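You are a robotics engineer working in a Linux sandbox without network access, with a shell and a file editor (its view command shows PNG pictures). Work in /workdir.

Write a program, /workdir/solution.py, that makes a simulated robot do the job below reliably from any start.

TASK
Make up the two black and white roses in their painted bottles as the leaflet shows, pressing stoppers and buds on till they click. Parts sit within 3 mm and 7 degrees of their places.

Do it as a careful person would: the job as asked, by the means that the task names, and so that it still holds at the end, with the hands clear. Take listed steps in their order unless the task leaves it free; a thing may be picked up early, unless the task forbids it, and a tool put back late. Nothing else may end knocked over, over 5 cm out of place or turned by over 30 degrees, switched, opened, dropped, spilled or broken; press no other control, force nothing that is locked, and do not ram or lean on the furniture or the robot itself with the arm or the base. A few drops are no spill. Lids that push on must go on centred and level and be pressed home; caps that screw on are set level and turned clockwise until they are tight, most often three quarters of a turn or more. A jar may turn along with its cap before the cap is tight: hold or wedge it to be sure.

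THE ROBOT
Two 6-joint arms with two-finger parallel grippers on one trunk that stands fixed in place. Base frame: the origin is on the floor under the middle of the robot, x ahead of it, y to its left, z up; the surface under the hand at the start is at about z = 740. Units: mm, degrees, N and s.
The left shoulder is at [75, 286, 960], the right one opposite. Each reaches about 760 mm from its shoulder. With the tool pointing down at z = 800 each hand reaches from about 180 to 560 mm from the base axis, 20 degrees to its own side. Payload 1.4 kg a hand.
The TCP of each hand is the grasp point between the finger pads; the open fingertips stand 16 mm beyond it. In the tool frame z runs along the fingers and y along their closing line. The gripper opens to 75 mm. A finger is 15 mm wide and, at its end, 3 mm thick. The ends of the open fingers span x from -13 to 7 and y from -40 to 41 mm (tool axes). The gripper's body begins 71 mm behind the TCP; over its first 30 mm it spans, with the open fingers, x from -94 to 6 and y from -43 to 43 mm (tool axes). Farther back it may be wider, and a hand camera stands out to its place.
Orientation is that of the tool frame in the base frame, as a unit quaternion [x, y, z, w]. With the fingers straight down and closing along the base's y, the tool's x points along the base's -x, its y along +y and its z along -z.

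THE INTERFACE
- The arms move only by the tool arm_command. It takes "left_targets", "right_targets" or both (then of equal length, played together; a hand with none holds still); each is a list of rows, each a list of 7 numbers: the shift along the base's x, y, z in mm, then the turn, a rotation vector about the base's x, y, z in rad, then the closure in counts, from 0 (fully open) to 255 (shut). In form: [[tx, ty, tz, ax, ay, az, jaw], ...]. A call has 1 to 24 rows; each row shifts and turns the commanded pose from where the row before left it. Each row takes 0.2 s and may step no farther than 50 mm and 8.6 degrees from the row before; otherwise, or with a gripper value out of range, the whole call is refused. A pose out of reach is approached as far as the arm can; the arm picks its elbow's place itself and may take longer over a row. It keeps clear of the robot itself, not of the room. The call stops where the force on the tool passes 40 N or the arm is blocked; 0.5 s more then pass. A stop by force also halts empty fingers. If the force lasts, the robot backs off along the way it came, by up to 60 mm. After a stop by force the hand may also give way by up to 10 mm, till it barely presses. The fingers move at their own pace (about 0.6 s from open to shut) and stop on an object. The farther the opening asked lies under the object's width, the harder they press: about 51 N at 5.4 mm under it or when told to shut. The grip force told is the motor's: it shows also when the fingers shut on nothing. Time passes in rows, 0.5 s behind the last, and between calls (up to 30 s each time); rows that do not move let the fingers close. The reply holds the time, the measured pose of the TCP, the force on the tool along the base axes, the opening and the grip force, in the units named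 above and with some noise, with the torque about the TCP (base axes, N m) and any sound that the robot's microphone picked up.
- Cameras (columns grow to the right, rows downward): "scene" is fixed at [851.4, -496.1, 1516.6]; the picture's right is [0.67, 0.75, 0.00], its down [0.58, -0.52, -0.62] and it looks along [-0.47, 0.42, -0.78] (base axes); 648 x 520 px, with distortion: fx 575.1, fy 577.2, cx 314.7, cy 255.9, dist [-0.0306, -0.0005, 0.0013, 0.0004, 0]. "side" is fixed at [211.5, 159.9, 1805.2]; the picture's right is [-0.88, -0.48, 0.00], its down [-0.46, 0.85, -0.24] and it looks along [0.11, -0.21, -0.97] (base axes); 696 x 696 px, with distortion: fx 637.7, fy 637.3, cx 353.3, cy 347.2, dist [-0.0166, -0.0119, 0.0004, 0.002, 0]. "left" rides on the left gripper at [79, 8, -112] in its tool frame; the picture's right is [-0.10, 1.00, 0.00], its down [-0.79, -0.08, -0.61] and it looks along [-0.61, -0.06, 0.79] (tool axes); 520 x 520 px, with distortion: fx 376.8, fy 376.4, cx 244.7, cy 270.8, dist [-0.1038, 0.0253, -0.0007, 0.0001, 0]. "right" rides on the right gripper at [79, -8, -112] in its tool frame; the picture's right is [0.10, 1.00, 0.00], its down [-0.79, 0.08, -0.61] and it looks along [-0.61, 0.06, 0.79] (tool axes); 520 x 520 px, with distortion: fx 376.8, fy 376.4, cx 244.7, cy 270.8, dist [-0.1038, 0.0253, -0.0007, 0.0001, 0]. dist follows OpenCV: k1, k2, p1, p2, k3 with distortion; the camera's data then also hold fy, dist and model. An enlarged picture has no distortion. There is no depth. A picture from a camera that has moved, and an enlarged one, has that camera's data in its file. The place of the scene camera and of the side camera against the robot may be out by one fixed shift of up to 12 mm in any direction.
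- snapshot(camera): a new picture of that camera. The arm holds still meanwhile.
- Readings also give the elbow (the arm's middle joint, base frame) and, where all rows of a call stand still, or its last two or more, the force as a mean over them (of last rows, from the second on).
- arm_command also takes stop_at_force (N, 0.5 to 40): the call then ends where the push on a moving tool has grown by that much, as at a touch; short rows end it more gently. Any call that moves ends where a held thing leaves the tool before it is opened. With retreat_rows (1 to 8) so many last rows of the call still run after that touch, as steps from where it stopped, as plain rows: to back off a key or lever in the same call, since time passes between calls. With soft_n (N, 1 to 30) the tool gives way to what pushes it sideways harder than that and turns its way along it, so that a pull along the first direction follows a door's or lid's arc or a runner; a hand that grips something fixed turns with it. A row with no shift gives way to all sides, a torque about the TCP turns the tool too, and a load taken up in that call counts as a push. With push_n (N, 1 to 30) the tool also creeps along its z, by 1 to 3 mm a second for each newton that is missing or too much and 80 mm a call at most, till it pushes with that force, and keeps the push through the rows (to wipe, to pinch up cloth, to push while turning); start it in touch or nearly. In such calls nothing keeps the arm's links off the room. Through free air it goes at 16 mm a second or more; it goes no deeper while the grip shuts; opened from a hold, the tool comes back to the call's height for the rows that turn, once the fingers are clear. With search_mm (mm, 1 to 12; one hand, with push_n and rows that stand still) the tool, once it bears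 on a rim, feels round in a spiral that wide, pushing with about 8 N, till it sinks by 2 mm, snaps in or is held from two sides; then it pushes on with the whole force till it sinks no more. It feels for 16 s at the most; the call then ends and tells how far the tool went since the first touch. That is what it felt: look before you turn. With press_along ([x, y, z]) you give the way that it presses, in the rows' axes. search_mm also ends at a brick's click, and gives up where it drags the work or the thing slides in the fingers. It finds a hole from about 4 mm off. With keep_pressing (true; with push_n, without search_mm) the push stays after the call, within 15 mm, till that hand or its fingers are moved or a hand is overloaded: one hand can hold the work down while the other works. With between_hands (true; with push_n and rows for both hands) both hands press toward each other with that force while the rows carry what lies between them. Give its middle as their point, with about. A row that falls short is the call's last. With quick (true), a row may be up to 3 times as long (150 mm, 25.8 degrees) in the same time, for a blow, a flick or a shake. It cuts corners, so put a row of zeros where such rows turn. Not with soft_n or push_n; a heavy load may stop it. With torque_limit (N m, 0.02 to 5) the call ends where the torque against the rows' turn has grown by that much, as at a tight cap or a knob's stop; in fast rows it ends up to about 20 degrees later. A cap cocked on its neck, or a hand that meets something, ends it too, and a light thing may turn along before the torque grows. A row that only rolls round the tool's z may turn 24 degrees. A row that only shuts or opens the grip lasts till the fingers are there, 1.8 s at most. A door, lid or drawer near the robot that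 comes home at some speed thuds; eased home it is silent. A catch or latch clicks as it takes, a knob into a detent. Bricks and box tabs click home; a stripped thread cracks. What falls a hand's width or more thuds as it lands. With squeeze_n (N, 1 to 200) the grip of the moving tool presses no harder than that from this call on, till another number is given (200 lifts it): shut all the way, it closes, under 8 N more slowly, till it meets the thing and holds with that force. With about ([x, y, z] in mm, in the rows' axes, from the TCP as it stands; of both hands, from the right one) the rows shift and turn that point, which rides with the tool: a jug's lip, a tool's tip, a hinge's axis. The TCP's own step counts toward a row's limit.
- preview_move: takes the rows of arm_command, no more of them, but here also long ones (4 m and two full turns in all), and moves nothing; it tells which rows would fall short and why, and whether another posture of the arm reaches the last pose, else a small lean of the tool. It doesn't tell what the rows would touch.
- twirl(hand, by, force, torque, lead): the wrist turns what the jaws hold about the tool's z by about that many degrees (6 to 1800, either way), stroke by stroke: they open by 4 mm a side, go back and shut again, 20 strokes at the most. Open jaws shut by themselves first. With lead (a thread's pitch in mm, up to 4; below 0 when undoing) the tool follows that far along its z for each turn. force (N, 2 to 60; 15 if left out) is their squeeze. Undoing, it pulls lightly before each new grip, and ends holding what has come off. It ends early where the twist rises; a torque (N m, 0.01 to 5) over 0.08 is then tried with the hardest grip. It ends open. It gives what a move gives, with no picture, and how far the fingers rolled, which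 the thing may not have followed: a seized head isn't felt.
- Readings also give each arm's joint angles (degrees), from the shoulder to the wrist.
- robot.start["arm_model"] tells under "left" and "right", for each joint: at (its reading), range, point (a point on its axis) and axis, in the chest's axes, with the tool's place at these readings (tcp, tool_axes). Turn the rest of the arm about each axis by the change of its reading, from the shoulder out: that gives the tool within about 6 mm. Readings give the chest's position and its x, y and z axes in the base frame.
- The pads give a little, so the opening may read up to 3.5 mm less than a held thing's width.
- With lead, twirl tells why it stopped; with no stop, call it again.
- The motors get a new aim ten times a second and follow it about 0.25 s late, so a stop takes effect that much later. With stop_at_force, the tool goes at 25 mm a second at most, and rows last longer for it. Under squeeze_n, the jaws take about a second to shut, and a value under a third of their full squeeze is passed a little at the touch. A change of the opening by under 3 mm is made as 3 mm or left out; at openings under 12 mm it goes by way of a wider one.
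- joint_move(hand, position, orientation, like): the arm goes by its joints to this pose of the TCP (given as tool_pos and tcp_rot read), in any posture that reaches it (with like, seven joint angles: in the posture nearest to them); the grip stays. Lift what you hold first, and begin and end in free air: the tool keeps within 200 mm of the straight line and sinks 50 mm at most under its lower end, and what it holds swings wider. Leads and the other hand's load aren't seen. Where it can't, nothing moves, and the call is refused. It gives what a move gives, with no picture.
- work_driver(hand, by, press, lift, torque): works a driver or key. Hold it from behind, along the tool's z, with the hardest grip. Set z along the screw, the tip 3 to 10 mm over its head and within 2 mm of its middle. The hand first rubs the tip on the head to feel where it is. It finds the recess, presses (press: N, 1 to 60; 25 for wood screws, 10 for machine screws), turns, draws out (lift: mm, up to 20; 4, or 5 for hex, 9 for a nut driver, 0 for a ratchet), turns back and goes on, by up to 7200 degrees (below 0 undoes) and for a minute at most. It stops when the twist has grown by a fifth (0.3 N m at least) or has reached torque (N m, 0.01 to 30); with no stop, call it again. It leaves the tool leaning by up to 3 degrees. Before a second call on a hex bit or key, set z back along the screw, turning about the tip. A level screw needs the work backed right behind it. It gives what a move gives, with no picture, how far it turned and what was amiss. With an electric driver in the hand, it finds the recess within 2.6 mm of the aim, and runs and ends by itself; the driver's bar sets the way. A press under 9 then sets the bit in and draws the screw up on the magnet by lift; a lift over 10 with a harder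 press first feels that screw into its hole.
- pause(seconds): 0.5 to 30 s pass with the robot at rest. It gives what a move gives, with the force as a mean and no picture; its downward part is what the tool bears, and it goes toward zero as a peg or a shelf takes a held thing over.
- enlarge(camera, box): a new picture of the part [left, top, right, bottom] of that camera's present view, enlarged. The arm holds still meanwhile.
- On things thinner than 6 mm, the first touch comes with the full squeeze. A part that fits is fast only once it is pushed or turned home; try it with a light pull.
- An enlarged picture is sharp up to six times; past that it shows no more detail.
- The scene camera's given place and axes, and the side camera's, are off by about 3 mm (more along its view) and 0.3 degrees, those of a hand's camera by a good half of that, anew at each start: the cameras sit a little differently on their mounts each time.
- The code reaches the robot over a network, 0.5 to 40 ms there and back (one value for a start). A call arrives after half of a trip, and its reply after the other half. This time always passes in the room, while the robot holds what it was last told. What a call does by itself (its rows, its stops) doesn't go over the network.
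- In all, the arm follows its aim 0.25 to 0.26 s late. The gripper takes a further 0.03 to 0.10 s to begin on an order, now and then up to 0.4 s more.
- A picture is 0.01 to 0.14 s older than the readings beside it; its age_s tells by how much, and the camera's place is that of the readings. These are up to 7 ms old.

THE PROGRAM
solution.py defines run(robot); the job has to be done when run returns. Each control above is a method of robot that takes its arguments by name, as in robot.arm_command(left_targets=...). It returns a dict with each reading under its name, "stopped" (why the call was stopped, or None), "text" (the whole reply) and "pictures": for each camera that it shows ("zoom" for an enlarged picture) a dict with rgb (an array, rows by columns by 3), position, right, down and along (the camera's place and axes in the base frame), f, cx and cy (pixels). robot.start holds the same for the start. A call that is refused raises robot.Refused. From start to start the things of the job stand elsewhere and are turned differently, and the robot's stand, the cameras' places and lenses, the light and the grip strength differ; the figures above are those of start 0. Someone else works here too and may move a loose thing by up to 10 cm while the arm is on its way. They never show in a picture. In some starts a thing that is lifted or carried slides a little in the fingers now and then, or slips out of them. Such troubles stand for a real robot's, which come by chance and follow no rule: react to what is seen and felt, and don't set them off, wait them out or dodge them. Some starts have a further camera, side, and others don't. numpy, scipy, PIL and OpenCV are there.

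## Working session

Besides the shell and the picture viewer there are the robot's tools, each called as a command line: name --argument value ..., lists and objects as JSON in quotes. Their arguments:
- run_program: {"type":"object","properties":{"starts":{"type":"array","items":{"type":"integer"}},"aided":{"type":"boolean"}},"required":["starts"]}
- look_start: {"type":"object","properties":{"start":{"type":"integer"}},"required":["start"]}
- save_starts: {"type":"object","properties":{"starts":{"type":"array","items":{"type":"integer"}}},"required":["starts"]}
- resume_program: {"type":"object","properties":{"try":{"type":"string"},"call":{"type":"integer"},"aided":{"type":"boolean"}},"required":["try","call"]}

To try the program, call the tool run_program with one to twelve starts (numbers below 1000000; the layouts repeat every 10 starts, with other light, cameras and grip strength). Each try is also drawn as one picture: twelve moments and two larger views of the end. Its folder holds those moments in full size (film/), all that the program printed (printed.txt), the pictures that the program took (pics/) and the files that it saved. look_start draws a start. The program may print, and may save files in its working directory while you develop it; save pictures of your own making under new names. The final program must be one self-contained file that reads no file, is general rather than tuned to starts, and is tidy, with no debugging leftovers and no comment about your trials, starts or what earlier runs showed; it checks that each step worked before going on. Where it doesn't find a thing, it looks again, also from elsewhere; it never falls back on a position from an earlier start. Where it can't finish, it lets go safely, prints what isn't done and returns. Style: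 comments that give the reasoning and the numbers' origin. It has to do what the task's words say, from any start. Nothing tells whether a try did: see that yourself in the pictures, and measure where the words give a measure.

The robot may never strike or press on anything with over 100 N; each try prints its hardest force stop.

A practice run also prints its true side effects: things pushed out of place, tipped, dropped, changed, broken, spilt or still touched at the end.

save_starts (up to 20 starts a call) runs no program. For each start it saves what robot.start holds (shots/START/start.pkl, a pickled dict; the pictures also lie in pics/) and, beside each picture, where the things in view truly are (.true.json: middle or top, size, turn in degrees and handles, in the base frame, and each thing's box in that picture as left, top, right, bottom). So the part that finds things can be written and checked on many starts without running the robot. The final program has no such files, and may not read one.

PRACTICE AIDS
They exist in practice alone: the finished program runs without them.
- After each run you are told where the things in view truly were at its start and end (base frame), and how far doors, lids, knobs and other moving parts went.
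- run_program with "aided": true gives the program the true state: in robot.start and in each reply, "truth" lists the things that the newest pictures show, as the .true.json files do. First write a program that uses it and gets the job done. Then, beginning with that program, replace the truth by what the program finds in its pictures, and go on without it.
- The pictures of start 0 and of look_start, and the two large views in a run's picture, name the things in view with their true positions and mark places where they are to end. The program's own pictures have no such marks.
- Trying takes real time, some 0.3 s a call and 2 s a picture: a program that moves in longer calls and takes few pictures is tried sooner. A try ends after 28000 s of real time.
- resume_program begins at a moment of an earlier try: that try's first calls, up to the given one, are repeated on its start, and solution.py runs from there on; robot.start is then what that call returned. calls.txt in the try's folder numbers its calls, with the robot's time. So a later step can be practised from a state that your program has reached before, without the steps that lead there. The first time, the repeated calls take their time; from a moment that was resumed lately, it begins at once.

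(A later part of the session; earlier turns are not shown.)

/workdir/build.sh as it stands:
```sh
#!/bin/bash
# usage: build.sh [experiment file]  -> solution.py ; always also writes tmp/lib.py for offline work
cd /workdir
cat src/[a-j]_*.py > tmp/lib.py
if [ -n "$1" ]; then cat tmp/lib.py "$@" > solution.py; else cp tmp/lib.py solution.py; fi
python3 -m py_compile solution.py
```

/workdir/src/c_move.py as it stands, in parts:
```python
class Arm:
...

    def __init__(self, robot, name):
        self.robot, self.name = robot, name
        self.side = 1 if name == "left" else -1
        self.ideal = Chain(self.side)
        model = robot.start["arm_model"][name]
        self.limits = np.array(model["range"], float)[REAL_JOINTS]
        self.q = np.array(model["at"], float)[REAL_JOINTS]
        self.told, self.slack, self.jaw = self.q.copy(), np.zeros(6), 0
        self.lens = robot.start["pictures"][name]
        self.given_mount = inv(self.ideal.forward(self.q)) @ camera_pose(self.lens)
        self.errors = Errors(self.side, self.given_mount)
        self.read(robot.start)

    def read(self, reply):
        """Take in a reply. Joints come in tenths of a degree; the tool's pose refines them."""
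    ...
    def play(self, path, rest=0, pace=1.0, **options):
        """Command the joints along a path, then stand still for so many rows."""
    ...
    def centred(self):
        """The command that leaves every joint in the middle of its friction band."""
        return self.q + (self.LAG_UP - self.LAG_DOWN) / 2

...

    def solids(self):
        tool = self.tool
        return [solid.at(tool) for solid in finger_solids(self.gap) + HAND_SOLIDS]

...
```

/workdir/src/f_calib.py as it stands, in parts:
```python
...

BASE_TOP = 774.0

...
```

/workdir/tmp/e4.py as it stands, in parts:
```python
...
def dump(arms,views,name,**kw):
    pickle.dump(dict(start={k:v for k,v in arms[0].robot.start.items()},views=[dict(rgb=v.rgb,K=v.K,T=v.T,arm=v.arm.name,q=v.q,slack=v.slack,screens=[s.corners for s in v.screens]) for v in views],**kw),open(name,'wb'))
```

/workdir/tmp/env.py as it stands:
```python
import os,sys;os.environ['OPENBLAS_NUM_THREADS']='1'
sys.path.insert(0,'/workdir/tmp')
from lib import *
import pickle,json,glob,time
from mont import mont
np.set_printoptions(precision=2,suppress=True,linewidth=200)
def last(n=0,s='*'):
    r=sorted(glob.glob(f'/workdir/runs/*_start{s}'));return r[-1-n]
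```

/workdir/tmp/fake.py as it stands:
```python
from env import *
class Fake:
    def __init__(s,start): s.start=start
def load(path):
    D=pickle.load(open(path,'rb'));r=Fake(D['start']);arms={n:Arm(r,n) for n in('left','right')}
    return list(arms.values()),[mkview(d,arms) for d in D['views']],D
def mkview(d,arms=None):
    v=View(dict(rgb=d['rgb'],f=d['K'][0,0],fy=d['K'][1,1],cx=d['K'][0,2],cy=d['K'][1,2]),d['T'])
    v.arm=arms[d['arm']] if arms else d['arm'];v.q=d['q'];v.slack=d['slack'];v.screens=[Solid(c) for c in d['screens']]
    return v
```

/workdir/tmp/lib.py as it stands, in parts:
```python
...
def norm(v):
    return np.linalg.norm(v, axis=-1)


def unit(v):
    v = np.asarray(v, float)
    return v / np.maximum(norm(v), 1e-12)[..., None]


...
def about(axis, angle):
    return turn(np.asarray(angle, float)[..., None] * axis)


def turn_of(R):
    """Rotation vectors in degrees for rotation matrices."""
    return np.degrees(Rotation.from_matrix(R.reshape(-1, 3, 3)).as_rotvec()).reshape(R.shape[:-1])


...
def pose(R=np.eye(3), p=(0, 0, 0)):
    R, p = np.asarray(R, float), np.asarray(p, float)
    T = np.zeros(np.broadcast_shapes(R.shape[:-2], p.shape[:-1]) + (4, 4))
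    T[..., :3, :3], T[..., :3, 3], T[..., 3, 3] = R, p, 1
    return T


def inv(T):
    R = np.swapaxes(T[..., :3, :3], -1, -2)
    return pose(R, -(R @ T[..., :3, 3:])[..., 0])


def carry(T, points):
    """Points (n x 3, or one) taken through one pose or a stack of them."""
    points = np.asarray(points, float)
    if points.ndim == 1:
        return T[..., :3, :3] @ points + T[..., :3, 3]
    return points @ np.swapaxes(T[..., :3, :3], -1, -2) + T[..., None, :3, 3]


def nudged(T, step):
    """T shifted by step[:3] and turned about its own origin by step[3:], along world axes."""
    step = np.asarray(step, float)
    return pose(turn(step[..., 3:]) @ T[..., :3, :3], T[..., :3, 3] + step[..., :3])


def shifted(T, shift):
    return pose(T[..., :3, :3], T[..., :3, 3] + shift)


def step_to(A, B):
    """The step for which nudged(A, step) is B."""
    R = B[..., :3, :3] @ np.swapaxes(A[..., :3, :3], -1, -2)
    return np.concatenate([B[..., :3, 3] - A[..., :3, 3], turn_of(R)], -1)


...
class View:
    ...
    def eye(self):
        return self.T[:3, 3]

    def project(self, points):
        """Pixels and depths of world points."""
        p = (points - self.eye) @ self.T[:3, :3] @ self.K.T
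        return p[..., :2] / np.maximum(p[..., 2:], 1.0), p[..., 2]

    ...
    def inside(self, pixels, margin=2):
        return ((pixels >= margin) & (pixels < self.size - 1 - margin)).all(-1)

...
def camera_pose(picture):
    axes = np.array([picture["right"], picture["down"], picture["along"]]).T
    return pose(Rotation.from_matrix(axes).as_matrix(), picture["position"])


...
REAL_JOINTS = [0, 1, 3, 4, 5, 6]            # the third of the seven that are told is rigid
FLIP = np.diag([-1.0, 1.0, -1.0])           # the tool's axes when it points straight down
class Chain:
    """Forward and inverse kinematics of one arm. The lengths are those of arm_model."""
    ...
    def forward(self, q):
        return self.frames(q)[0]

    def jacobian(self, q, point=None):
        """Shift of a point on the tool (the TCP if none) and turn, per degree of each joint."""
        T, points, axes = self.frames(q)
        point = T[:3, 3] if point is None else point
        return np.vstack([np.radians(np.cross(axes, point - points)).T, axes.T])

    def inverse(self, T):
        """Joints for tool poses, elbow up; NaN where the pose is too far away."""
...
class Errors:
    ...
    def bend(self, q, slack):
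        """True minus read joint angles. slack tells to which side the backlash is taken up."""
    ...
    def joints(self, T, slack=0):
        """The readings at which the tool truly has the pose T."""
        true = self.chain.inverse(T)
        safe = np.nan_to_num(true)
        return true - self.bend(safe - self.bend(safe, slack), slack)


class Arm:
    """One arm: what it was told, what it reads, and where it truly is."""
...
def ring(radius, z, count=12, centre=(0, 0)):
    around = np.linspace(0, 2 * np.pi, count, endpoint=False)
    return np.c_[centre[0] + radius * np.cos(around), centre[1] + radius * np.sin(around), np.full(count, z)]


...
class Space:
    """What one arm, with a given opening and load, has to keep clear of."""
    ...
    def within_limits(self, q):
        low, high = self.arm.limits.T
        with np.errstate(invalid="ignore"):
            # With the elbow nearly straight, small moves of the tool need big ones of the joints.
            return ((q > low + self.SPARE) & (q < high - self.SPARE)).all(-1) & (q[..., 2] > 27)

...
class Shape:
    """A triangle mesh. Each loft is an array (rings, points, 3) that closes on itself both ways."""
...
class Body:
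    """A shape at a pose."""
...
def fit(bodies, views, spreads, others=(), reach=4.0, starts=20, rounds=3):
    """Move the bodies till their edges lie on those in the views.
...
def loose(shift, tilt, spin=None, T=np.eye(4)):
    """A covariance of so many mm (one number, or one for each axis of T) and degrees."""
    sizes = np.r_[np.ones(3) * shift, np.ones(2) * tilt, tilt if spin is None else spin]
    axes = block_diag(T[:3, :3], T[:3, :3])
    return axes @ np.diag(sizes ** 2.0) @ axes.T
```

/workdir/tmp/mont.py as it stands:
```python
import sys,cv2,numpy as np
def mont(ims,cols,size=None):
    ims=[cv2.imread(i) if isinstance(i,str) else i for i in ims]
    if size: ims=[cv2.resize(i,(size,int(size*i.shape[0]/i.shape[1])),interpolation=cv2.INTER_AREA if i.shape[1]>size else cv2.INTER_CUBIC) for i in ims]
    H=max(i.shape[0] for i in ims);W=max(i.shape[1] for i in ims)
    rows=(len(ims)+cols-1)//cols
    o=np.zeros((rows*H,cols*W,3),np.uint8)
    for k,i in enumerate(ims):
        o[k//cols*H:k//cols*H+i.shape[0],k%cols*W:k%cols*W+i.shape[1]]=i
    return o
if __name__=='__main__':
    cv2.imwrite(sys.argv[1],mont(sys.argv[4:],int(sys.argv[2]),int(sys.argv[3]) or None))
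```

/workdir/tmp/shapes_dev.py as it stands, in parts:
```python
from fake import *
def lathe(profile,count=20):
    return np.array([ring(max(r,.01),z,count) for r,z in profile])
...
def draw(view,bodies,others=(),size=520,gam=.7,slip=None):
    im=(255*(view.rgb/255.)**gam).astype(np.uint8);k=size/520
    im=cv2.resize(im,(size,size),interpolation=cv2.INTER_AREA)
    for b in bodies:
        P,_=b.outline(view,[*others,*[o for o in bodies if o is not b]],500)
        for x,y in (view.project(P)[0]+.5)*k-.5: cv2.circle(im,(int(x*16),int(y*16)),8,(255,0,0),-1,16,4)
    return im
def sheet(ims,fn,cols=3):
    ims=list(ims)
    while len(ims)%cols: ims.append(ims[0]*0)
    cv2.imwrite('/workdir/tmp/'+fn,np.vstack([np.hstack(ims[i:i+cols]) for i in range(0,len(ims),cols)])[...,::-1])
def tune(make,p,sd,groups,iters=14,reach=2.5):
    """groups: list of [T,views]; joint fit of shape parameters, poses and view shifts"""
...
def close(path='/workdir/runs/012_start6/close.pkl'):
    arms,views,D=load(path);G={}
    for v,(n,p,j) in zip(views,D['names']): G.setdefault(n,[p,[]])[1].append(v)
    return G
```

View /workdir/tmp/a.png

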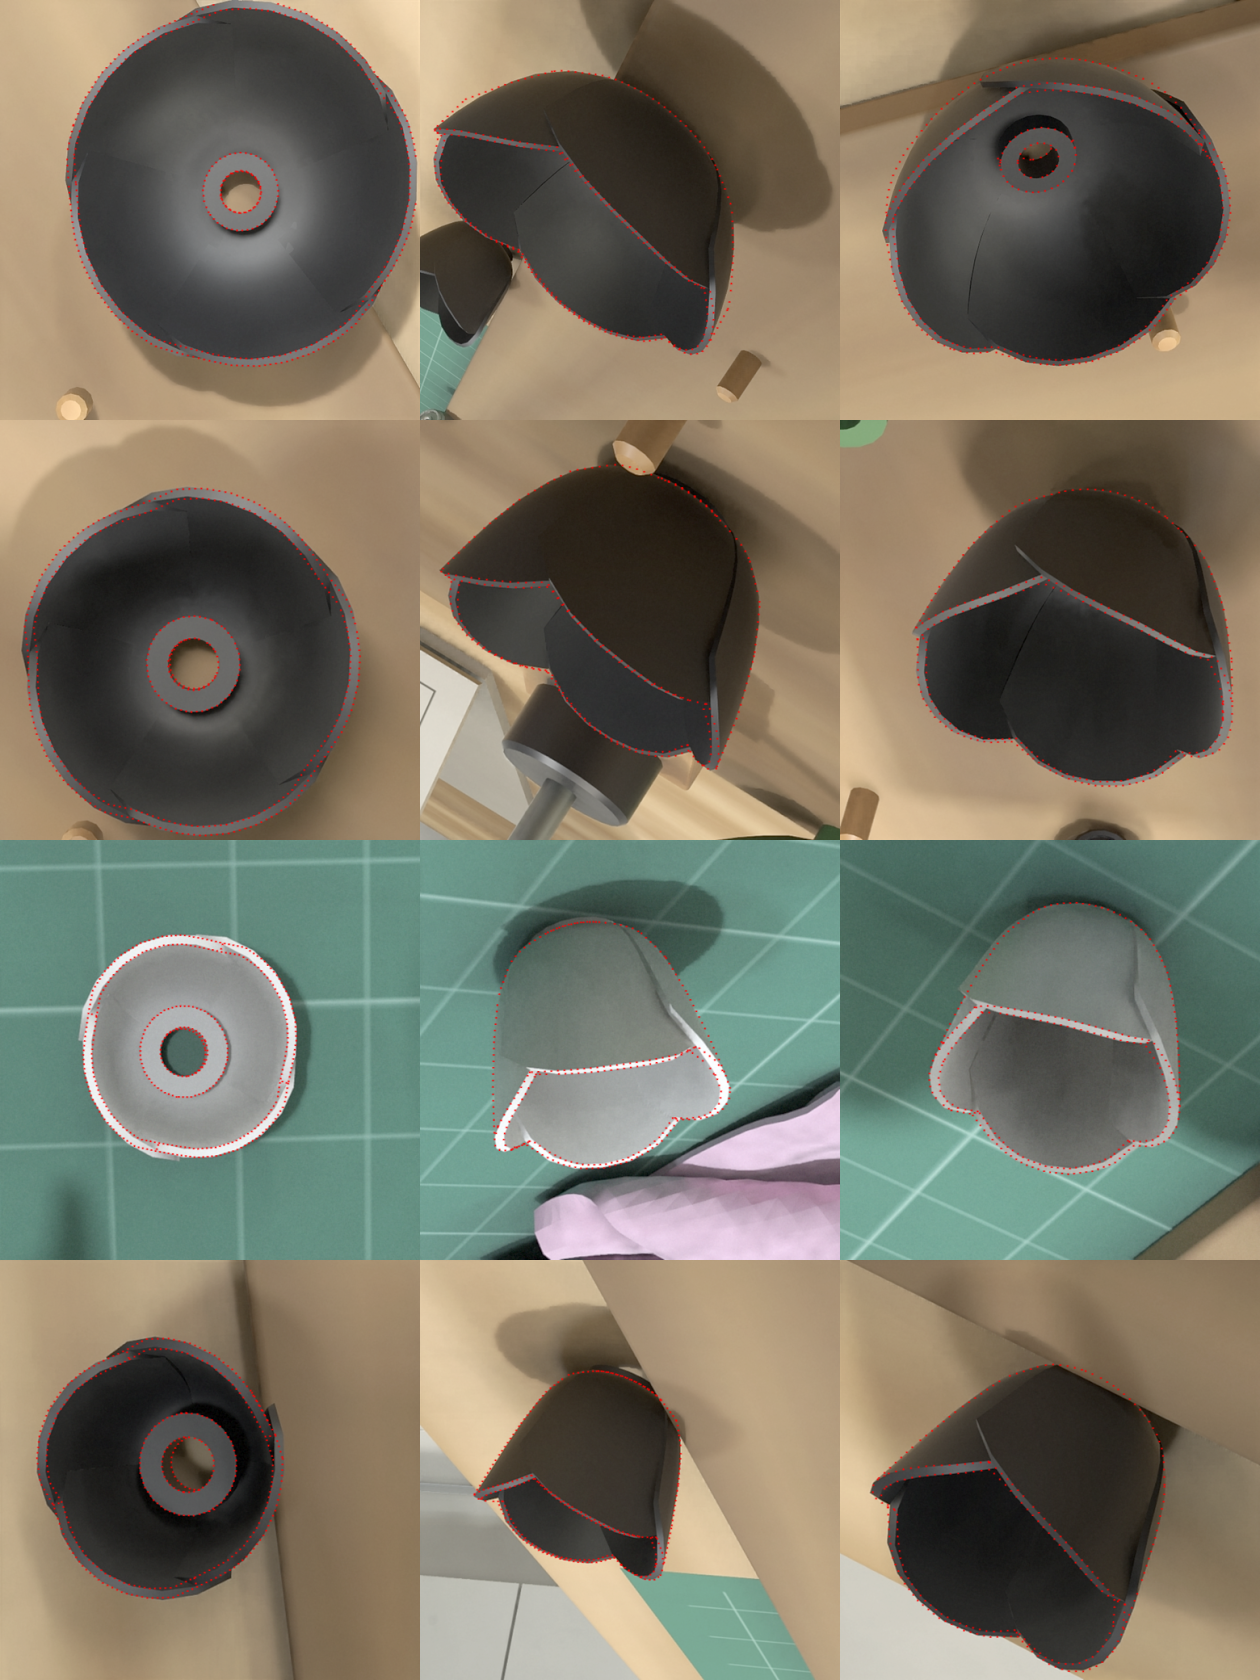

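```bash
cd /workdir && cat > src/h_kit.py <<'E'


# --------------------------------------------------------------------------------------
# The kit. Sizes were measured by fitting these shapes to close-ups. Every part has its own
# z along the way it stands in the finished rose, and z = 0 at its foot.
# --------------------------------------------------------------------------------------

def lathe(profile, count=20):
    return np.array([ring(max(r, 0.01), z, count) for r, z in profile])


def tube(radius, height):
    return lathe([(BORE, 0), (radius, 0), (radius, height), (BORE, height)])


def slab(outline, low, high):
    outline = np.array(outline, float)
    middle = outline.mean(0)
    return np.array([np.c_[middle + (outline - middle) * scale, np.full(len(outline), z)]
                     for scale, z in ((1e-3, low), (1, low), (1, high), (1e-3, high))])


def block(length, width, low, high, x=0.0):
    return slab(np.array([(1, 1), (-1, 1), (-1, -1), (1, -1)]) * [length / 2, width / 2] + [x, 0], low, high)


def cup_shape(petals, radius, height):
    """A bowl with a scalloped rim, each petal starting inside the last one, round a hub."""
    across = np.tile(np.arange(-4, 4) / 4, petals)
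    around = np.linspace(0, 2 * np.pi, 8 * petals, endpoint=False) - np.pi / petals
    levels = np.array([0, 0.08, 0.22, 0.45, 0.72, 1])[:, None]
    rise = levels * (1 - 0.13 * across ** 2 * levels)
    r = 6.6 + (radius - 6.6) * np.interp(rise, levels[:, 0], [0, 0.34, 0.57, 0.76, 0.9, 1])
    r += 0.6 * np.where(across == -1, 0, across) * rise
    outer, inner = (np.stack([(r - wall) * np.cos(around), (r - wall) * np.sin(around),
                              height * rise + wall * (1 - levels)], -1) for wall in (0, 1.2))
    return Shape(tube(6.6, 6), np.concatenate([outer, inner[::-1]]))


def sprig_shape():
    along = 39.2 * np.array([0, 0.1, 0.25, 0.4, 0.55, 0.7, 0.85, 1])
    half = np.array([1.6, 6.5, 9.5, 10.4, 9.8, 8, 5.1, 0.8])
    leaf = slab(np.r_[np.c_[along, -half], np.c_[along, half][::-1]], -0.6, 0.6)
    leaf = carry(pose(about(Y, -37.4), [6.2, 0, 4.6]), leaf)
    return Shape(tube(6.6, 20), leaf, leaf * [-1, -1, 1])


BORE = 3.55
E
./build.sh; cd tmp; cat > t.py <<'E'
from shapes_dev import *
import lib
G=close()
arms,views,D=load('/workdir/runs/012_start6/close.pkl')
js=sorted(glob.glob('/workdir/runs/012_start6/pics/*zoom*.json'))
R=np.array([step_to(np.eye(4),inv(v.arm.ideal.forward(v.q)@v.arm.given_mount)@camera_pose(json.load(open(j)))) for j,v in zip(js,views)])
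L=np.array([v.arm.name=='left' for v in views])
for m in(L,~L):print(R[m].mean(0),R[m].std(0))
K={'large':(cup_shape(5,28.25,27),13,72),'med':(cup_shape(5,21.85,27),13,72),'small':(cup_shape(4,15.4,24.6),12,90),'sleeve':(Shape(lib.tube(6.25,28)),14,1),
'calyx':(Shape(lathe([(3.58,0),(6.57,0),(7.9,2.8),(11.6,8),(11.6,10),(3.58,10)],10)),5,36),'leaf':(sprig_shape(),14,180)}
out={'left':[],'right':[]}
for n in G:
    if n[:-1] in K and n!='leafR':
        S,h,per=K[n[:-1]];best=None
        for v in G[n][1]: v.doubt=1.2
        for y in range(0,per,15):
            b=Body(S,pose(about(Z,y),G[n][0]-Z*h-[5,0,3]));fit([b],G[n][1],[loose(2,5,15)],reach=6)
            if best is None or b.support>best.support:best=b
        rays=[]
        for v in G[n][1]:
            b=Body(S,best.T);v.doubt=.01;fit([b],[v],[loose(2,1)],reach=4);rays.append((v.eye,unit(b.middle-v.eye)))
        M=[np.eye(3)-np.outer(d,d) for e,d in rays];c=np.linalg.solve(sum(M),sum(m@e for m,(e,d) in zip(M,rays)))
        sl=[(m@(e-c))@v.T[:3,:2] for m,(e,d),v in zip(M,rays,G[n][1])]
        print(n,round(best.support,2),c-Z*S.middle[2]-G[n][0]*[1,1,0],best.T[2,3].round(1),np.ravel(sl));out[v.arm.name]+=sl
for k in out:print(k,np.mean(out[k],0),np.std(out[k],0))
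E
sed -i 's/^def lathe(profile,count=20)/def lathe_(profile,count=20)/' shapes_dev.py; python3 t.py
```

```text
[-0.13  0.14  0.15 -0.    0.02  0.  ] [0.38 0.3  0.33 0.04 0.03 0.03]
[ 0.12  0.01  0.19 -0.    0.03 -0.01] [0.3  0.3  0.32 0.04 0.02 0.03]
leafL 0.79 [ -4.85  -2.07 745.42] 746.1 [-0.64  1.23 -1.37  0.61  0.67  0.45]
calyxL 0.85 [ -5.09   0.08 745.22] 745.7 [ 0.33  0.32 -0.08 -0.19  0.49  0.11]
medB 0.74 [ -5.09  -0.79 745.65] 745.8 [-0.63 -0.66 -0.76 -0.82 -0.14  0.3 ]
sleeveL 0.87 [ -6.48  -1.7  746.38] 746.3 [-0.58 -1.14  0.82 -0.66 -0.01  0.9 ]
largeB 0.71 [ -5.43  -0.13 747.19] 747.4 [-0.05 -0.24 -0.02 -0.38  0.23  0.38]
smallB 0.71 [ -4.9    1.17 739.72] 739.0 [ 0.44 -0.3  -0.6   0.12  0.43 -0.01]
sleeveR 0.85 [ -4.92  -0.63 746.16] 746.3 [ 0.31  0.09  0.02 -0.86 -0.84  0.65]
largeW 0.71 [ -5.44  -0.24 745.15] 745.9 [ 0.34 -1.07  1.09  0.44  0.97  0.09]
smallW 0.7 [ -4.24   0.21 736.8 ] 736.8 [ 0.38 -0.81 -0.74  0.03 -0.53 -0.03]
calyxR 0.8 [ -4.69  -0.65 745.32] 745.7 [-0.18 -0.19 -0.59 -0.52  0.1   0.85]
medW 0.71 [ -4.54  -0.13 737.96] 737.1 [ 0.13 -0.    0.18 -0.24  0.11  0.15]
left [-0.08  0.  ] [0.57 0.6 ]
right [ 0.05 -0.1 ] [0.54 0.53]
```

```bash
cd /workdir/tmp; ls ../runs/007_start6 ../runs/009_start6; cat e1.py | head -40; cat > t.py <<'E'
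from shapes_dev import *
arms,views,D=load('/workdir/runs/012_start6/close.pkl')
js=sorted(glob.glob('/workdir/runs/012_start6/pics/*zoom*.json'))
for a in arms:
    V=[(v,camera_pose(json.load(open(j)))) for j,v in zip(js,views) if v.arm is a]
    M=np.array([step_to(a.given_mount,inv(a.ideal.forward(v.q))@c) for v,c in V]);m=nudged(a.given_mount,M.mean(0));print(m)
    d=np.array([a.ideal.inverse(c@inv(m))-v.q for v,c in V]);print((d*100).round()[:12]);print(d.std(0)*100)
E
python3 t.py
```

```text
../runs/007_start6:
ba.pkl
calls.txt
film
film.png
log.pkl
pics
printed.txt
solution.py

../runs/009_start6:
calls.txt
film
film.png
log.pkl
pics
printed.txt
solution.py
def run(robot):
    st=robot.start
    K={h:Kin(st['arm_model'][h],np.array([0,0,960.])) for h in('left','right')}
    cmd={h:qread(st,h) for h in K}
    log=[]
    def goq(h,q,hold=0,tag=''):
        k=K[h];q0=cmd[h]
        n=1
        while True:
            Ts=[k.fk(q0+(q-q0)*i/n) for i in range(n+1)]
            rows=[row(a,b) for a,b in zip(Ts,Ts[1:])]
            if all(np.linalg.norm(r[:3])<40 and np.linalg.norm(r[3:6])<.13 for r in rows):break
            n+=1
        rows+=[[0]*7]*hold
        for i in range(0,len(rows),24):
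            r=robot.arm_command(**{h+'_targets':rows[i:i+24]})
            if r['stopped']:print('STOP',r['stopped'])
        cmd[h]=q.copy()
        r.pop('truth',None)
        log.append(dict(h=h,cmd=q.copy(),r=r,tag=tag))
        return r
    rng=np.random.default_rng(1)
    D=np.diag([-1.,1,-1])
    for h,sg in(('left',1),('right',-1)):
        o='right' if h=='left' else 'left'
        goq(o,np.array([-40,0,90,85,90,0.]))
        n=0
        while n<26:
            p=np.array([rng.uniform(260,480),sg*rng.uniform(-60,260),rng.uniform(900,1000)])
            R=rot([0,0,rng.uniform(-1.4,1.4)])@rot([rng.uniform(-.5,.5),rng.uniform(-.5,.4),0])@D
            G=pose(R,p);q=K[h].ik(G,np.array([20,20,90,60,90,0.]))
            if np.abs(K[h].fk(q)-G).max()>.01 or (q<K[h].lim[:,0]+4).any() or (q>K[h].lim[:,1]-4).any():continue
            c=p+R@[79,0,-112];a=R@[-.61,0,.79]
            if a[2]>-.45: continue
            hit=c+a*(760-c[2])/a[2]
            if np.linalg.norm(hit[:2]-[480,0])>170: continue
            ok=all(K[h].fk(cmd[h]+(q-cmd[h])*t)[2,3]>890 for t in np.linspace(0,1,10))
            if not ok: continue
            r=goq(h,q,2,'view')
            s=robot.snapshot(camera=h); log[-1]['pic']=s['pictures'][h]
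[[  -0.1    -0.79   -0.61   79.04]
 [   1.     -0.08   -0.06    7.88]
 [   0.     -0.61    0.79 -112.28]
 [   0.      0.      0.      1.  ]]
[[ -1. -17.  38. -25.  -1.  -3.]
 [ -8.  -4.   7.  -4.  -9.  -3.]
 [ -5. -11.  25. -16.  -0.  -5.]
 [ -8.  19. -28.  17.  -3.  -5.]
 [ -9.  11.   2. -12.  -7.  -1.]
 [ -5.  -0.   5.   0.   2. -10.]
 [ -0.  -9.  19. -10.  -2.  -3.]
 [ -5.  -6.   4.  12.  -2. -15.]
 [ -5.  -8.   9.  -5.  -3.  -3.]
 [ -7.  -8.  13. -10.  -7.  -4.]
 [-19.  -4.  -0.  11. -17. -12.]
 [-13.  -8.  15. -14.  -7. -14.]]
[ 4.48  8.33 14.12 11.27  4.15  4.52]
[[   0.1    -0.79   -0.61   78.71]
 [   1.      0.08    0.06   -7.81]
 [   0.     -0.61    0.79 -113.02]
 [   0.      0.      0.      1.  ]]
[[ -7. -10.  13.  -0.   6. -10.]
 [-11. -12.   5.  -7.   1. -17.]
 [ -3.  13. -11.  -1.   3.  -8.]
 [-11.   2.  -6.   6.   6.  -8.]
 [  3.   6. -17.  12.   9.  -1.]
 [ -5.  -5.  -6.   6.   5.  -4.]
 [  2.  -1.  -5.   5.  -0.   5.]
 [ -3.   7.  -7.  -1.   3.  -6.]
 [ -4.   8. -11.   4.   2.  -4.]
 [  2.  13. -30.  17.   5.   4.]
 [ -4.   0.  -3.  -1.   5.  -3.]
 [ -3.   2.  -8.   8.   2.  -5.]]
[5.16 6.44 9.87 6.41 3.01 7.41]
```

```bash
cd /workdir/tmp; cat > t.py <<'E'
from shapes_dev import *
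D=pickle.load(open('/workdir/runs/007_start6/log.pkl','rb'))
log=D['log'] if isinstance(D,dict) else D
if isinstance(log,tuple): log=[l for l in log if isinstance(l,list)][0]
c=Chain(1);A=[];B=[];C=[]
for e in log:
    r=e['r']
    if 'left_tool_pos' not in r: continue
    q=np.array(r['left_joint angles'])[REAL_JOINTS];T=pose(Rotation.from_quat(r['left_tcp_rot']).as_matrix(),r['left_tool_pos'])
    A.append(step_to(c.forward(q),T))
    if e['h']=='left' and 'pic' in e:
        P=camera_pose(e['pic']);B.append(inv(T)@P);C.append(inv(c.forward(q))@P)
    elif e['h']=='right': C0=globals().setdefault('still',[]);C0.append(np.r_[T[:3,3],q])
print('tool vs joints',np.mean(A,0),np.std(A,0))
print('cam vs tool',np.std([step_to(B[0],b) for b in B],0))
print('cam vs joints',np.std([step_to(C[0],b) for b in C],0))
print(np.array(still)[3:15])
print(log[3]['r']['text'])
E
python3 t.py
```

```text
tool vs joints [ 0.03  0.03 -0.01  0.01 -0.    0.  ] [0.19 0.2  0.25 0.06 0.07 0.05]
cam vs tool [0.29 0.26 0.18 0.05 0.04 0.05]
cam vs joints [0.39 0.23 0.24 0.04 0.04 0.04]
[[ 251.   458.6 1039.7  -39.5    1.    89.1   84.6   90.5    0.7]
 [ 250.9  458.5 1039.7  -39.5    1.    89.2   84.6   90.5    0.7]
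 [ 250.8  458.5 1039.6  -39.5    1.    89.2   84.6   90.5    0.7]
 [ 250.7  458.4 1039.6  -39.5    1.    89.2   84.6   90.4    0.7]
 [ 250.6  458.1 1039.7  -39.5    1.    89.2   84.6   90.4    0.7]
 [ 250.4  458.  1039.7  -39.6    1.    89.3   84.6   90.4    0.7]
 [ 250.3  458.  1039.6  -39.6    1.    89.3   84.6   90.4    0.7]
 [ 250.3  457.9 1039.6  -39.6    0.9   89.3   84.6   90.4    0.7]
 [ 250.2  457.9 1039.6  -39.6    0.9   89.3   84.6   90.4    0.7]
 [ 250.1  457.8 1039.6  -39.6    0.9   89.3   84.6   90.4    0.7]
 [ 249.9  457.8 1039.5  -39.6    0.9   89.4   84.6   90.4    0.7]
 [ 249.8  457.7 1039.5  -39.6    0.9   89.4   84.7   90.4    0.7]]
clock: 12.3
left_tool_pos: [266.5, 110.8, 947.4]
left_tcp_rot: [0.561, 0.815, 0.127, -0.065]
left_contact_force: [-3.5, 4.9, -1.0]
left_mean force: [-3.46, 4.77, -1.6]
left_torque: [-0.08, -0.03, 0.06]
left_finger_gap: 75.0
left_finger_force: 0.0
left_joint angles: [51.9, 21.3, 0.0, 91.1, 79.3, 101.7, -16.0]
left_elbow: [130.9, 209.0, 1205.9]
right_tool_pos: [248.5, -460.5, 1038.5]
right_tcp_rot: [0.343, 0.938, -0.016, 0.038]
right_contact_force: [2.8, -0.5, 0.6]
right_mean force: [2.54, -1.46, 0.94]
right_torque: [-0.02, -0.04, -0.05]
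right_finger_gap: 75.0
right_finger_force: 0.1
right_joint angles: [-40.3, 1.3, 0.0, 89.2, 84.7, 90.2, 0.0]
right_elbow: [79.9, -316.8, 1224.2]
left joints allow a turn about the tool's z of: [100.0, -140.0]
chest position: [0.2, -0.1, 960.0]
chest axes: [[1.0, 0.0, 0.0], [0.0, 1.0, 0.0], [0.0, 0.0, 1.0]]
```

```bash
cd /workdir/tmp; cat > t.py <<'E'
from shapes_dev import *
arms,views,D=load('/workdir/runs/012_start6/close.pkl')
js=sorted(glob.glob('/workdir/runs/012_start6/pics/*zoom*.json'))
for a in arms:
    V=[(v,camera_pose(json.load(open(j)))) for j,v in zip(js,views) if v.arm is a]
    F=[a.ideal.forward(v.q) for v,c in V]
    A=np.vstack([np.c_[f[:3,:3],np.eye(3)] for f in F]);b=np.concatenate([c[:3,3]-f[:3,3] for f,(v,c) in zip(F,V)])
    x=np.linalg.lstsq(A,b,rcond=None)[0];r=(b-A@x).reshape(-1,3);print(x,r.std(0));
    print(np.array([rr@f[:3,:3] for rr,f in zip(r,F)]).std(0))
    r2=np.array([turn_of(f[:3,:3].T@c[:3,:3]@a.given_mount[:3,:3].T) for f,(v,c) in zip(F,V)]);print(r2.mean(0),r2.std(0))
for s in range(6):
    st=pickle.load(open(f'/workdir/shots/{s}/start.pkl','rb'));a=Arm(Fake(st),'left');print(a.given_mount[:3,3],turn_of(a.given_mount[:3,:3]))
E
python3 t.py; for f in ../runs/008_start6/pics/*left.json; do python3 -c "import json,sys;d=json.load(open('$f'));print(d['position'],d['along'])"; done | head
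```

```text
[  78.9     7.74 -112.37   -0.13    0.53   -0.23] [0.09 0.13 0.15]
[0.13 0.1  0.15]
[-0.02 -0.   -0.01] [0.03 0.04 0.03]
[  78.95   -7.78 -112.44    0.09   -0.27    0.74] [0.11 0.11 0.14]
[0.11 0.14 0.11]
[-0.02  0.   -0.03] [0.03 0.04 0.02]
[  78.42    7.79 -112.14] [-28.46 -31.34  91.87]
[  78.76    7.2  -112.09] [-28.4  -31.36  91.87]
[  78.96    7.39 -112.21] [-28.42 -31.41  91.64]
[  79.36    7.51 -112.34] [-28.47 -31.3   91.8 ]
[  79.19    7.3  -112.14] [-28.38 -31.39  91.84]
[  78.67    7.74 -112.38] [-28.5  -31.42  91.76]
[193.0, 458.4, 1082.6] [0.5957, -0.0556, -0.8013]
```

```bash
cd /workdir/tmp; cat > t.py <<'E'
from shapes_dev import *
G=close();ims=[]
for n in G:
    for v in G[n][1]: v.doubt=.8
def go(make,p,sd,names,T0s,show=1,reach=6):
    S=Shape(*make(p));groups=[]
    for n,T in zip(names,T0s):
        b=Body(S,T);V=G[n][1] if isinstance(n,str) else n
        fit([b],V,[loose(3,1,1)],reach=reach);print(round(b.support,2),round(b.seen,1));groups.append([b.T,V])
    p,S=tune(make,p,sd,groups,iters=18,reach=4)
    for g in groups[:show]: ims.extend(draw(v,[Body(S,g[0])]) for v in g[1][:3])
    return groups
stem=lambda p:[lathe([(0,12),(p[0],12),(p[0],p[1]-.8),(p[0]-.8,p[1]),(p[2],p[1]),(p[2],p[3]-p[5]),(p[4],p[3]),(0,p[3])]),block(p[6],p[6],-3,p[7])]
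go(stem,[12.5,25,3,115,2,1.2,34,11],[1,2,.5,2,.5,.5,3,3],['stemB','stemW'],[pose(p=[520,235,748.6]),pose(p=[520,-245,748.6])])
go(lambda p:[block(p[0],p[1],0,p[2]),block(p[3],p[4],-3,p[5])],[4,50,40,24,72,12],[.5,1,.1,3,3,3],['plate'],[pose(p=[540,-5,748.6])])
arms,views,D=load('/workdir/runs/012_start6/survey.pkl')
def base(p):
    L,W,H,sy,sx,sr,dp,px,pw,pl=p
    sock=lambda y:lathe([(sr,H-.05),(sr+.05,H-.05),(sr+.05,H+.05),(sr,H+.05)],28)+[sx,y,0]
    return [block(W,L,0,H),sock(sy),sock(-sy),block(pw,pl,H-.05,H+.05,px)]
V=G['baseL'][1]+G['baseR'][1]+G['baseslot'][1]
V=[V[0],V[6],V[5]]+V[1:5]+V[7:]+[v for v in views if v.inside(v.project(np.array([415,0,770]))[0],100)]
g=go(base,[195,90,28.4,55,5,24,18,-35,5.3,52],[5,5,2,3,5,2,1,5,1,2],[V],[pose(p=[415,-5,745.6])])
sheet([cv2.resize(i,(420,420),interpolation=cv2.INTER_AREA) for i in ims],'a.png')
E
python3 t.py
```

```text
0.74 2.2
0.72 2.2
p [12.63, 25.77, 2.93, 115.27, 1.86, 1.28, 33.86, 11.37] met 0.89 slips 0.8
    [519.28 233.83 748.33] tilt 0.2 yaw -0.1
    [ 520.39 -243.97  749.45] tilt 0.2 yaw 0.1
0.57 2.1
p [3.74, 50.16, 40.05, 23.85, 70.36, 14.73] met 0.81 slips 0.76
    [539.64  -6.09 749.02] tilt 0.5 yaw -0.1
0.34 25.3
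p [190.88, 90.6, 27.21, 52.23, 7.96, 23.21, 18.0, -33.2, 4.45, 50.99] met 0.85 slips 0.31
    [420.21  -4.56 746.32] tilt 0.1 yaw 0.0
```

View /workdir/tmp/a.png

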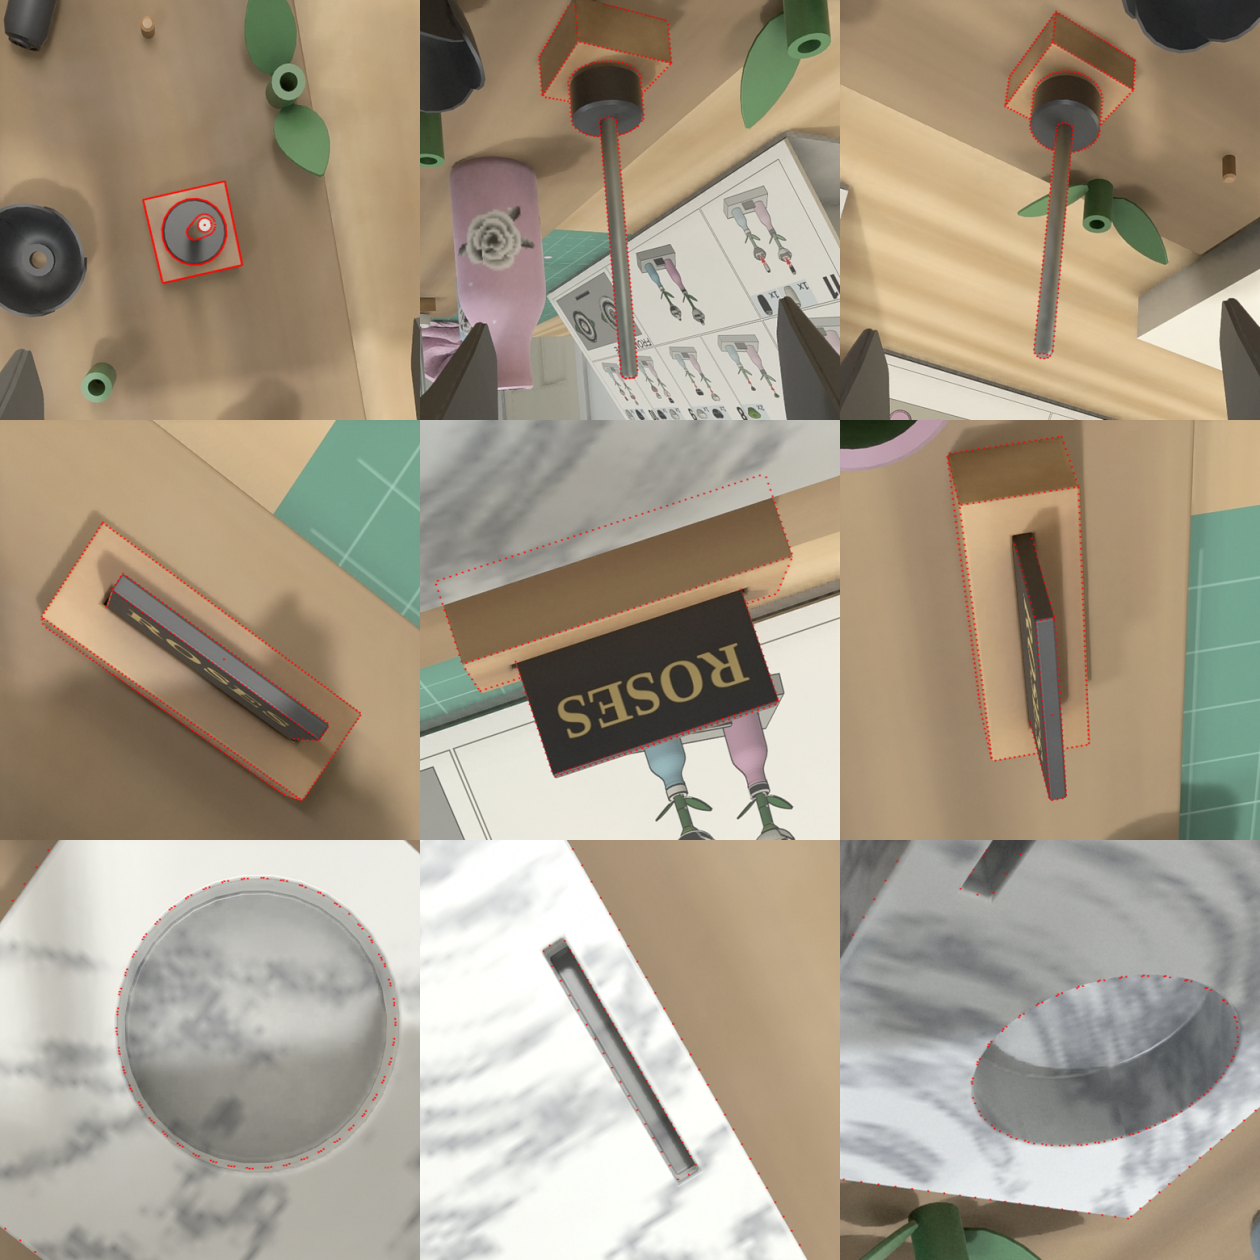

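```bash
cd /workdir
cat tmp/e3.py; head -50 runs/009_start6/printed.txt | cut -c1-200
```

```text
import pickle
def run(robot):
    a=Arm(robot,'left')
    q=a.ideal.inverse(pose(about(Y,-25)@FLIP,[420,60,960]))
    a.play([q],5)
    log=[]
    def P(tag,q0):
        log.append((tag,a.q-q0,a.told-a.q,a.ideal.forward(a.q)[:3,3]))
    # pulses of growing size on all joints
    for sg in (1,-1,1,-1):
        for amp in np.r_[np.arange(.8,2.3,.1)]:
            q0=a.q.copy();c=a.centred()
            a.play([c+sg*amp*(a.LAG_UP+a.LAG_DOWN)/2,c],1)
            P(('pulse',sg*amp),q0)
    # decaying dither round a target
    rng=np.random.default_rng(0)
    for mode in (0,1,2):
      for i in range(12):
        t=q+rng.uniform(-1,1,6);c=t+(a.LAG_UP-a.LAG_DOWN)/2;b=(a.LAG_UP+a.LAG_DOWN)/2
        if mode==0: a.play([c+(-1)**k*s*b for k,s in enumerate(np.linspace(3,.8,20))]+[c],3)
        if mode==1: a.play([c+(-1)**k*s*b for k,s in enumerate([2.]*20)]+[c+b,c],2)
        if mode==2: a.play([t+a.lead(t-a.q)],5)
        P(('dither',mode),t)
    pickle.dump(log,open('log.pkl','wb'))
```

```bash
cd /workdir/tmp; python3 - <<'E'
from env import *
L=pickle.load(open('/workdir/runs/009_start6/log.pkl','rb'))
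for t,d,l,p in L[:60]:
    if abs(t[1])>1.25: print('%5.1f'%t[1],(d*100).round().astype(int))
for m in range(3):
    d=np.array([d for t,d,l,p in L if t==('dither',m)]);print(m,d.mean(0),d.std(0))
E
cut -c1-150 ../runs/009_start6/calls.txt | sed -n '2,5p'; ls -la --time-style=full-iso ../runs/012_start6/{solution.py,printed.txt,survey.pkl,close.pkl} | cut -c30-
```

```text
  1.3 [ 5 -1  0  1 -1  2]
  1.4 [ 7 -1 -4  6  1  3]
  1.5 [-4 -3 -1 23  1  5]
  1.6 [-5  0  1  0  6  9]
  1.7 [-8  3  3  1  2  1]
  1.8 [-6  0  0 10 -1 -1]
  1.9 [1 0 0 0 0 1]
  2.0 [ 6  0 45  3 11 15]
  2.1 [11 -1 30  4 13 17]
  2.2 [12  0 50 -2  9 13]
 -1.3 [ -7 -25   6  -7   3   0]
 -1.4 [ 17  -4  -4 -10  -2   2]
 -1.5 [8 0 0 0 1 3]
 -1.6 [-1  0  0  0  0  0]
 -1.7 [ 0 -2 -1  1  0  0]
 -1.8 [ -3 -11   0  -1   0  -2]
 -1.9 [-20   2  -2 -32  -8 -21]
 -2.0 [-31  -9   2 -10  -3 -24]
 -2.1 [-13 -30   1  -7  -9 -19]
 -2.2 [ 13 -14   1 -42  -4   3]
  1.3 [10 -4  5 -8 -3 -1]
  1.4 [ 0  0 -3  6  0  0]
  1.5 [10  1  1  0  1  6]
  1.6 [-14   3  -7  22   3   4]
  1.7 [-10   1   2   1   2   0]
  1.8 [ 3  0  0  0 -1  1]
  1.9 [-2 -7  8  8  8 -1]
  2.0 [  3   3 -10  26   4  -3]
  2.1 [-4 -1 10  5  9 10]
  2.2 [-6  1 89 -2  6 -5]
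 -1.3 [0 1 0 0 0 0]
 -1.4 [-4 -1  0  0  1  2]
 -1.5 [  1 -24  11  -4  -1 -11]
 -1.6 [  0 -43  -1   1   0  -2]
 -1.7 [10 -5  0  2 -3  4]
 -1.8 [ -6 -28   0 -11   2 -15]
 -1.9 [-6 -8  1 -1 -4 -5]
 -2.0 [ -4 -41   0   2  -4 -20]
 -2.1 [  5 -30 -10  -2  -8  -4]
 -2.2 [ 14  -3 -92   2  -3   1]
0 [ 0.08 -0.15  0.01  0.08  0.07  0.15] [0.1  0.22 0.22 0.16 0.11 0.12]
1 [ 0.04 -0.38 -0.07  0.03  0.03  0.06] [0.14 0.18 0.32 0.18 0.08 0.11]
2 [-0.02  0.1  -0.16  0.08  0.05  0.11] [0.16 0.18 0.45 0.34 0.13 0.18]
2 5.3 s arm_command
3 6.5 s arm_command
4 7.6 s arm_command
5 8.7 s arm_command
1423 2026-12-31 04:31:29.208689663 +0000 ../runs/012_start6/close.pkl
  99 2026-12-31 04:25:48.624704213 +0000 ../runs/012_start6/printed.txt
9070 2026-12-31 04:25:47.617500271 +0000 ../runs/012_start6/solution.py
2677 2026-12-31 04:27:19.436700333 +0000 ../runs/012_start6/survey.pkl
```

```bash
cd /workdir && python3 - <<'E'
s=open('src/c_move.py').read()
s=s.replace('''    def solids(self):
''','''    def settle(self, goal, point, within, turned_within=(2, 2, 2), tries=14):
        """Work the tool toward the goal till a point on it is within so many mm along x, y and z.

        The joints stick and slip, so small steps are made by short pulses of the command, whose
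        height each joint learns as it goes. The wrist steps most finely and makes up for the rest.
        """
        scale = 1 / np.r_[np.ones(3) * within, turned_within]
        for _ in range(tries):
            tool = self.tool
            miss = np.r_[carry(goal, point) - carry(tool, point), step_to(tool, goal)[3:]] * scale
            if max(norm(miss[:2]), np.abs(miss[2:]).max()) < 1:
                return True
            effect = self.errors.chain.jacobian(self.q + self.errors.bend(self.q, 0), carry(tool, point)) * scale[:, None]
            best, want = np.inf, None
            for chosen in itertools.islice(itertools.product((0, 1), repeat=6), 1, None):
                step = np.linalg.lstsq(effect * chosen, miss, rcond=None)[0]
                scatter = (self.SLIP + 0.1 * np.abs(step)) * chosen
                cost = norm(miss - effect @ step) ** 2 + norm(norm(effect.T) * scatter) ** 2
                if cost < best:
                    best, want = cost, np.where(chosen, step, 0)
            start, middle, way = self.q, self.centred(), np.sign(want)
            far = np.abs(want) > 2.5 * self.SLIP
            if far.any():
                ahead = middle + (want + way * (self.LAG_UP + self.LAG_DOWN) / 2) * (np.abs(want) > self.SLIP)
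                self.play([(middle + ahead) / 2, ahead, ahead, ahead, middle + want], 1)
            else:
                # The motors' lag passes on about half of a one-row pulse.
                row = (way > 0).astype(int), np.arange(6)
                self.play([middle + way * self.pulse[row] + 2 * want, middle + want], 1)
                short = (want - (self.q - start)) * way
                self.pulse[row] += np.clip(short, -0.15, 0.15)
            LOG.append((far.any(), want, self.q - start, self.pulse.copy(), miss / scale))
        return False

    def solids(self):
''')
s=s.replace('''
    def __init__(self, robot, name):''','''    SLIP = np.array([0.15, 0.2, 0.4, 0.17, 0.08, 0.1])      # the scatter of one small step, degrees

    def __init__(self, robot, name):''')
s=s.replace('''        self.lens = robot''','''        self.pulse = np.tile(0.88 * (self.LAG_UP + self.LAG_DOWN), (2, 1))
        self.lens = robot''')
open('src/c_move.py','w').write(s)
s=open('src/f_calib.py').read()
s=s.replace("BASE_TOP = 774.0","BASE_TOP = 777.0")
open('src/f_calib.py','w').write(s)
E
cat > tmp/e6.py <<'E'
import pickle
LOG=[]
def run(robot):
    a=Arm(robot,'left');o=Arm(robot,'right')
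    o.go([np.array([-25,-5,95,75,90,-25.])],0)
    rng=np.random.default_rng(0);out=[]
    for i in range(30):
        while True:
            R=about(Z,rng.uniform(-90,60))@about(Y,rng.uniform(-40,5))@FLIP
            T=pose(R,[rng.uniform(330,480),rng.uniform(-50,300),rng.choice([900,960])])
            q=a.errors.joints(T)
            if Space(a,[]).within_limits(q):break
        a.go([a.errors.joints(shifted(T,[0,0,20]))],0)
        a.go([q],3)
        n=len(LOG);e0=step_to(a.tool,T)
        ok=a.settle(T,Z*10,(.5,.5,1.2))
        e=step_to(a.tool,T);a.play([],5);e2=step_to(a.tool,T)
        print(i,ok,len(LOG)-n,e0.round(1),e.round(1),(e2-e)[:3].round(1))
        LOG.append(None)
    pickle.dump(LOG,open('log.pkl','wb'))
E
./build.sh tmp/e6.py
```

```text
(no output)
```

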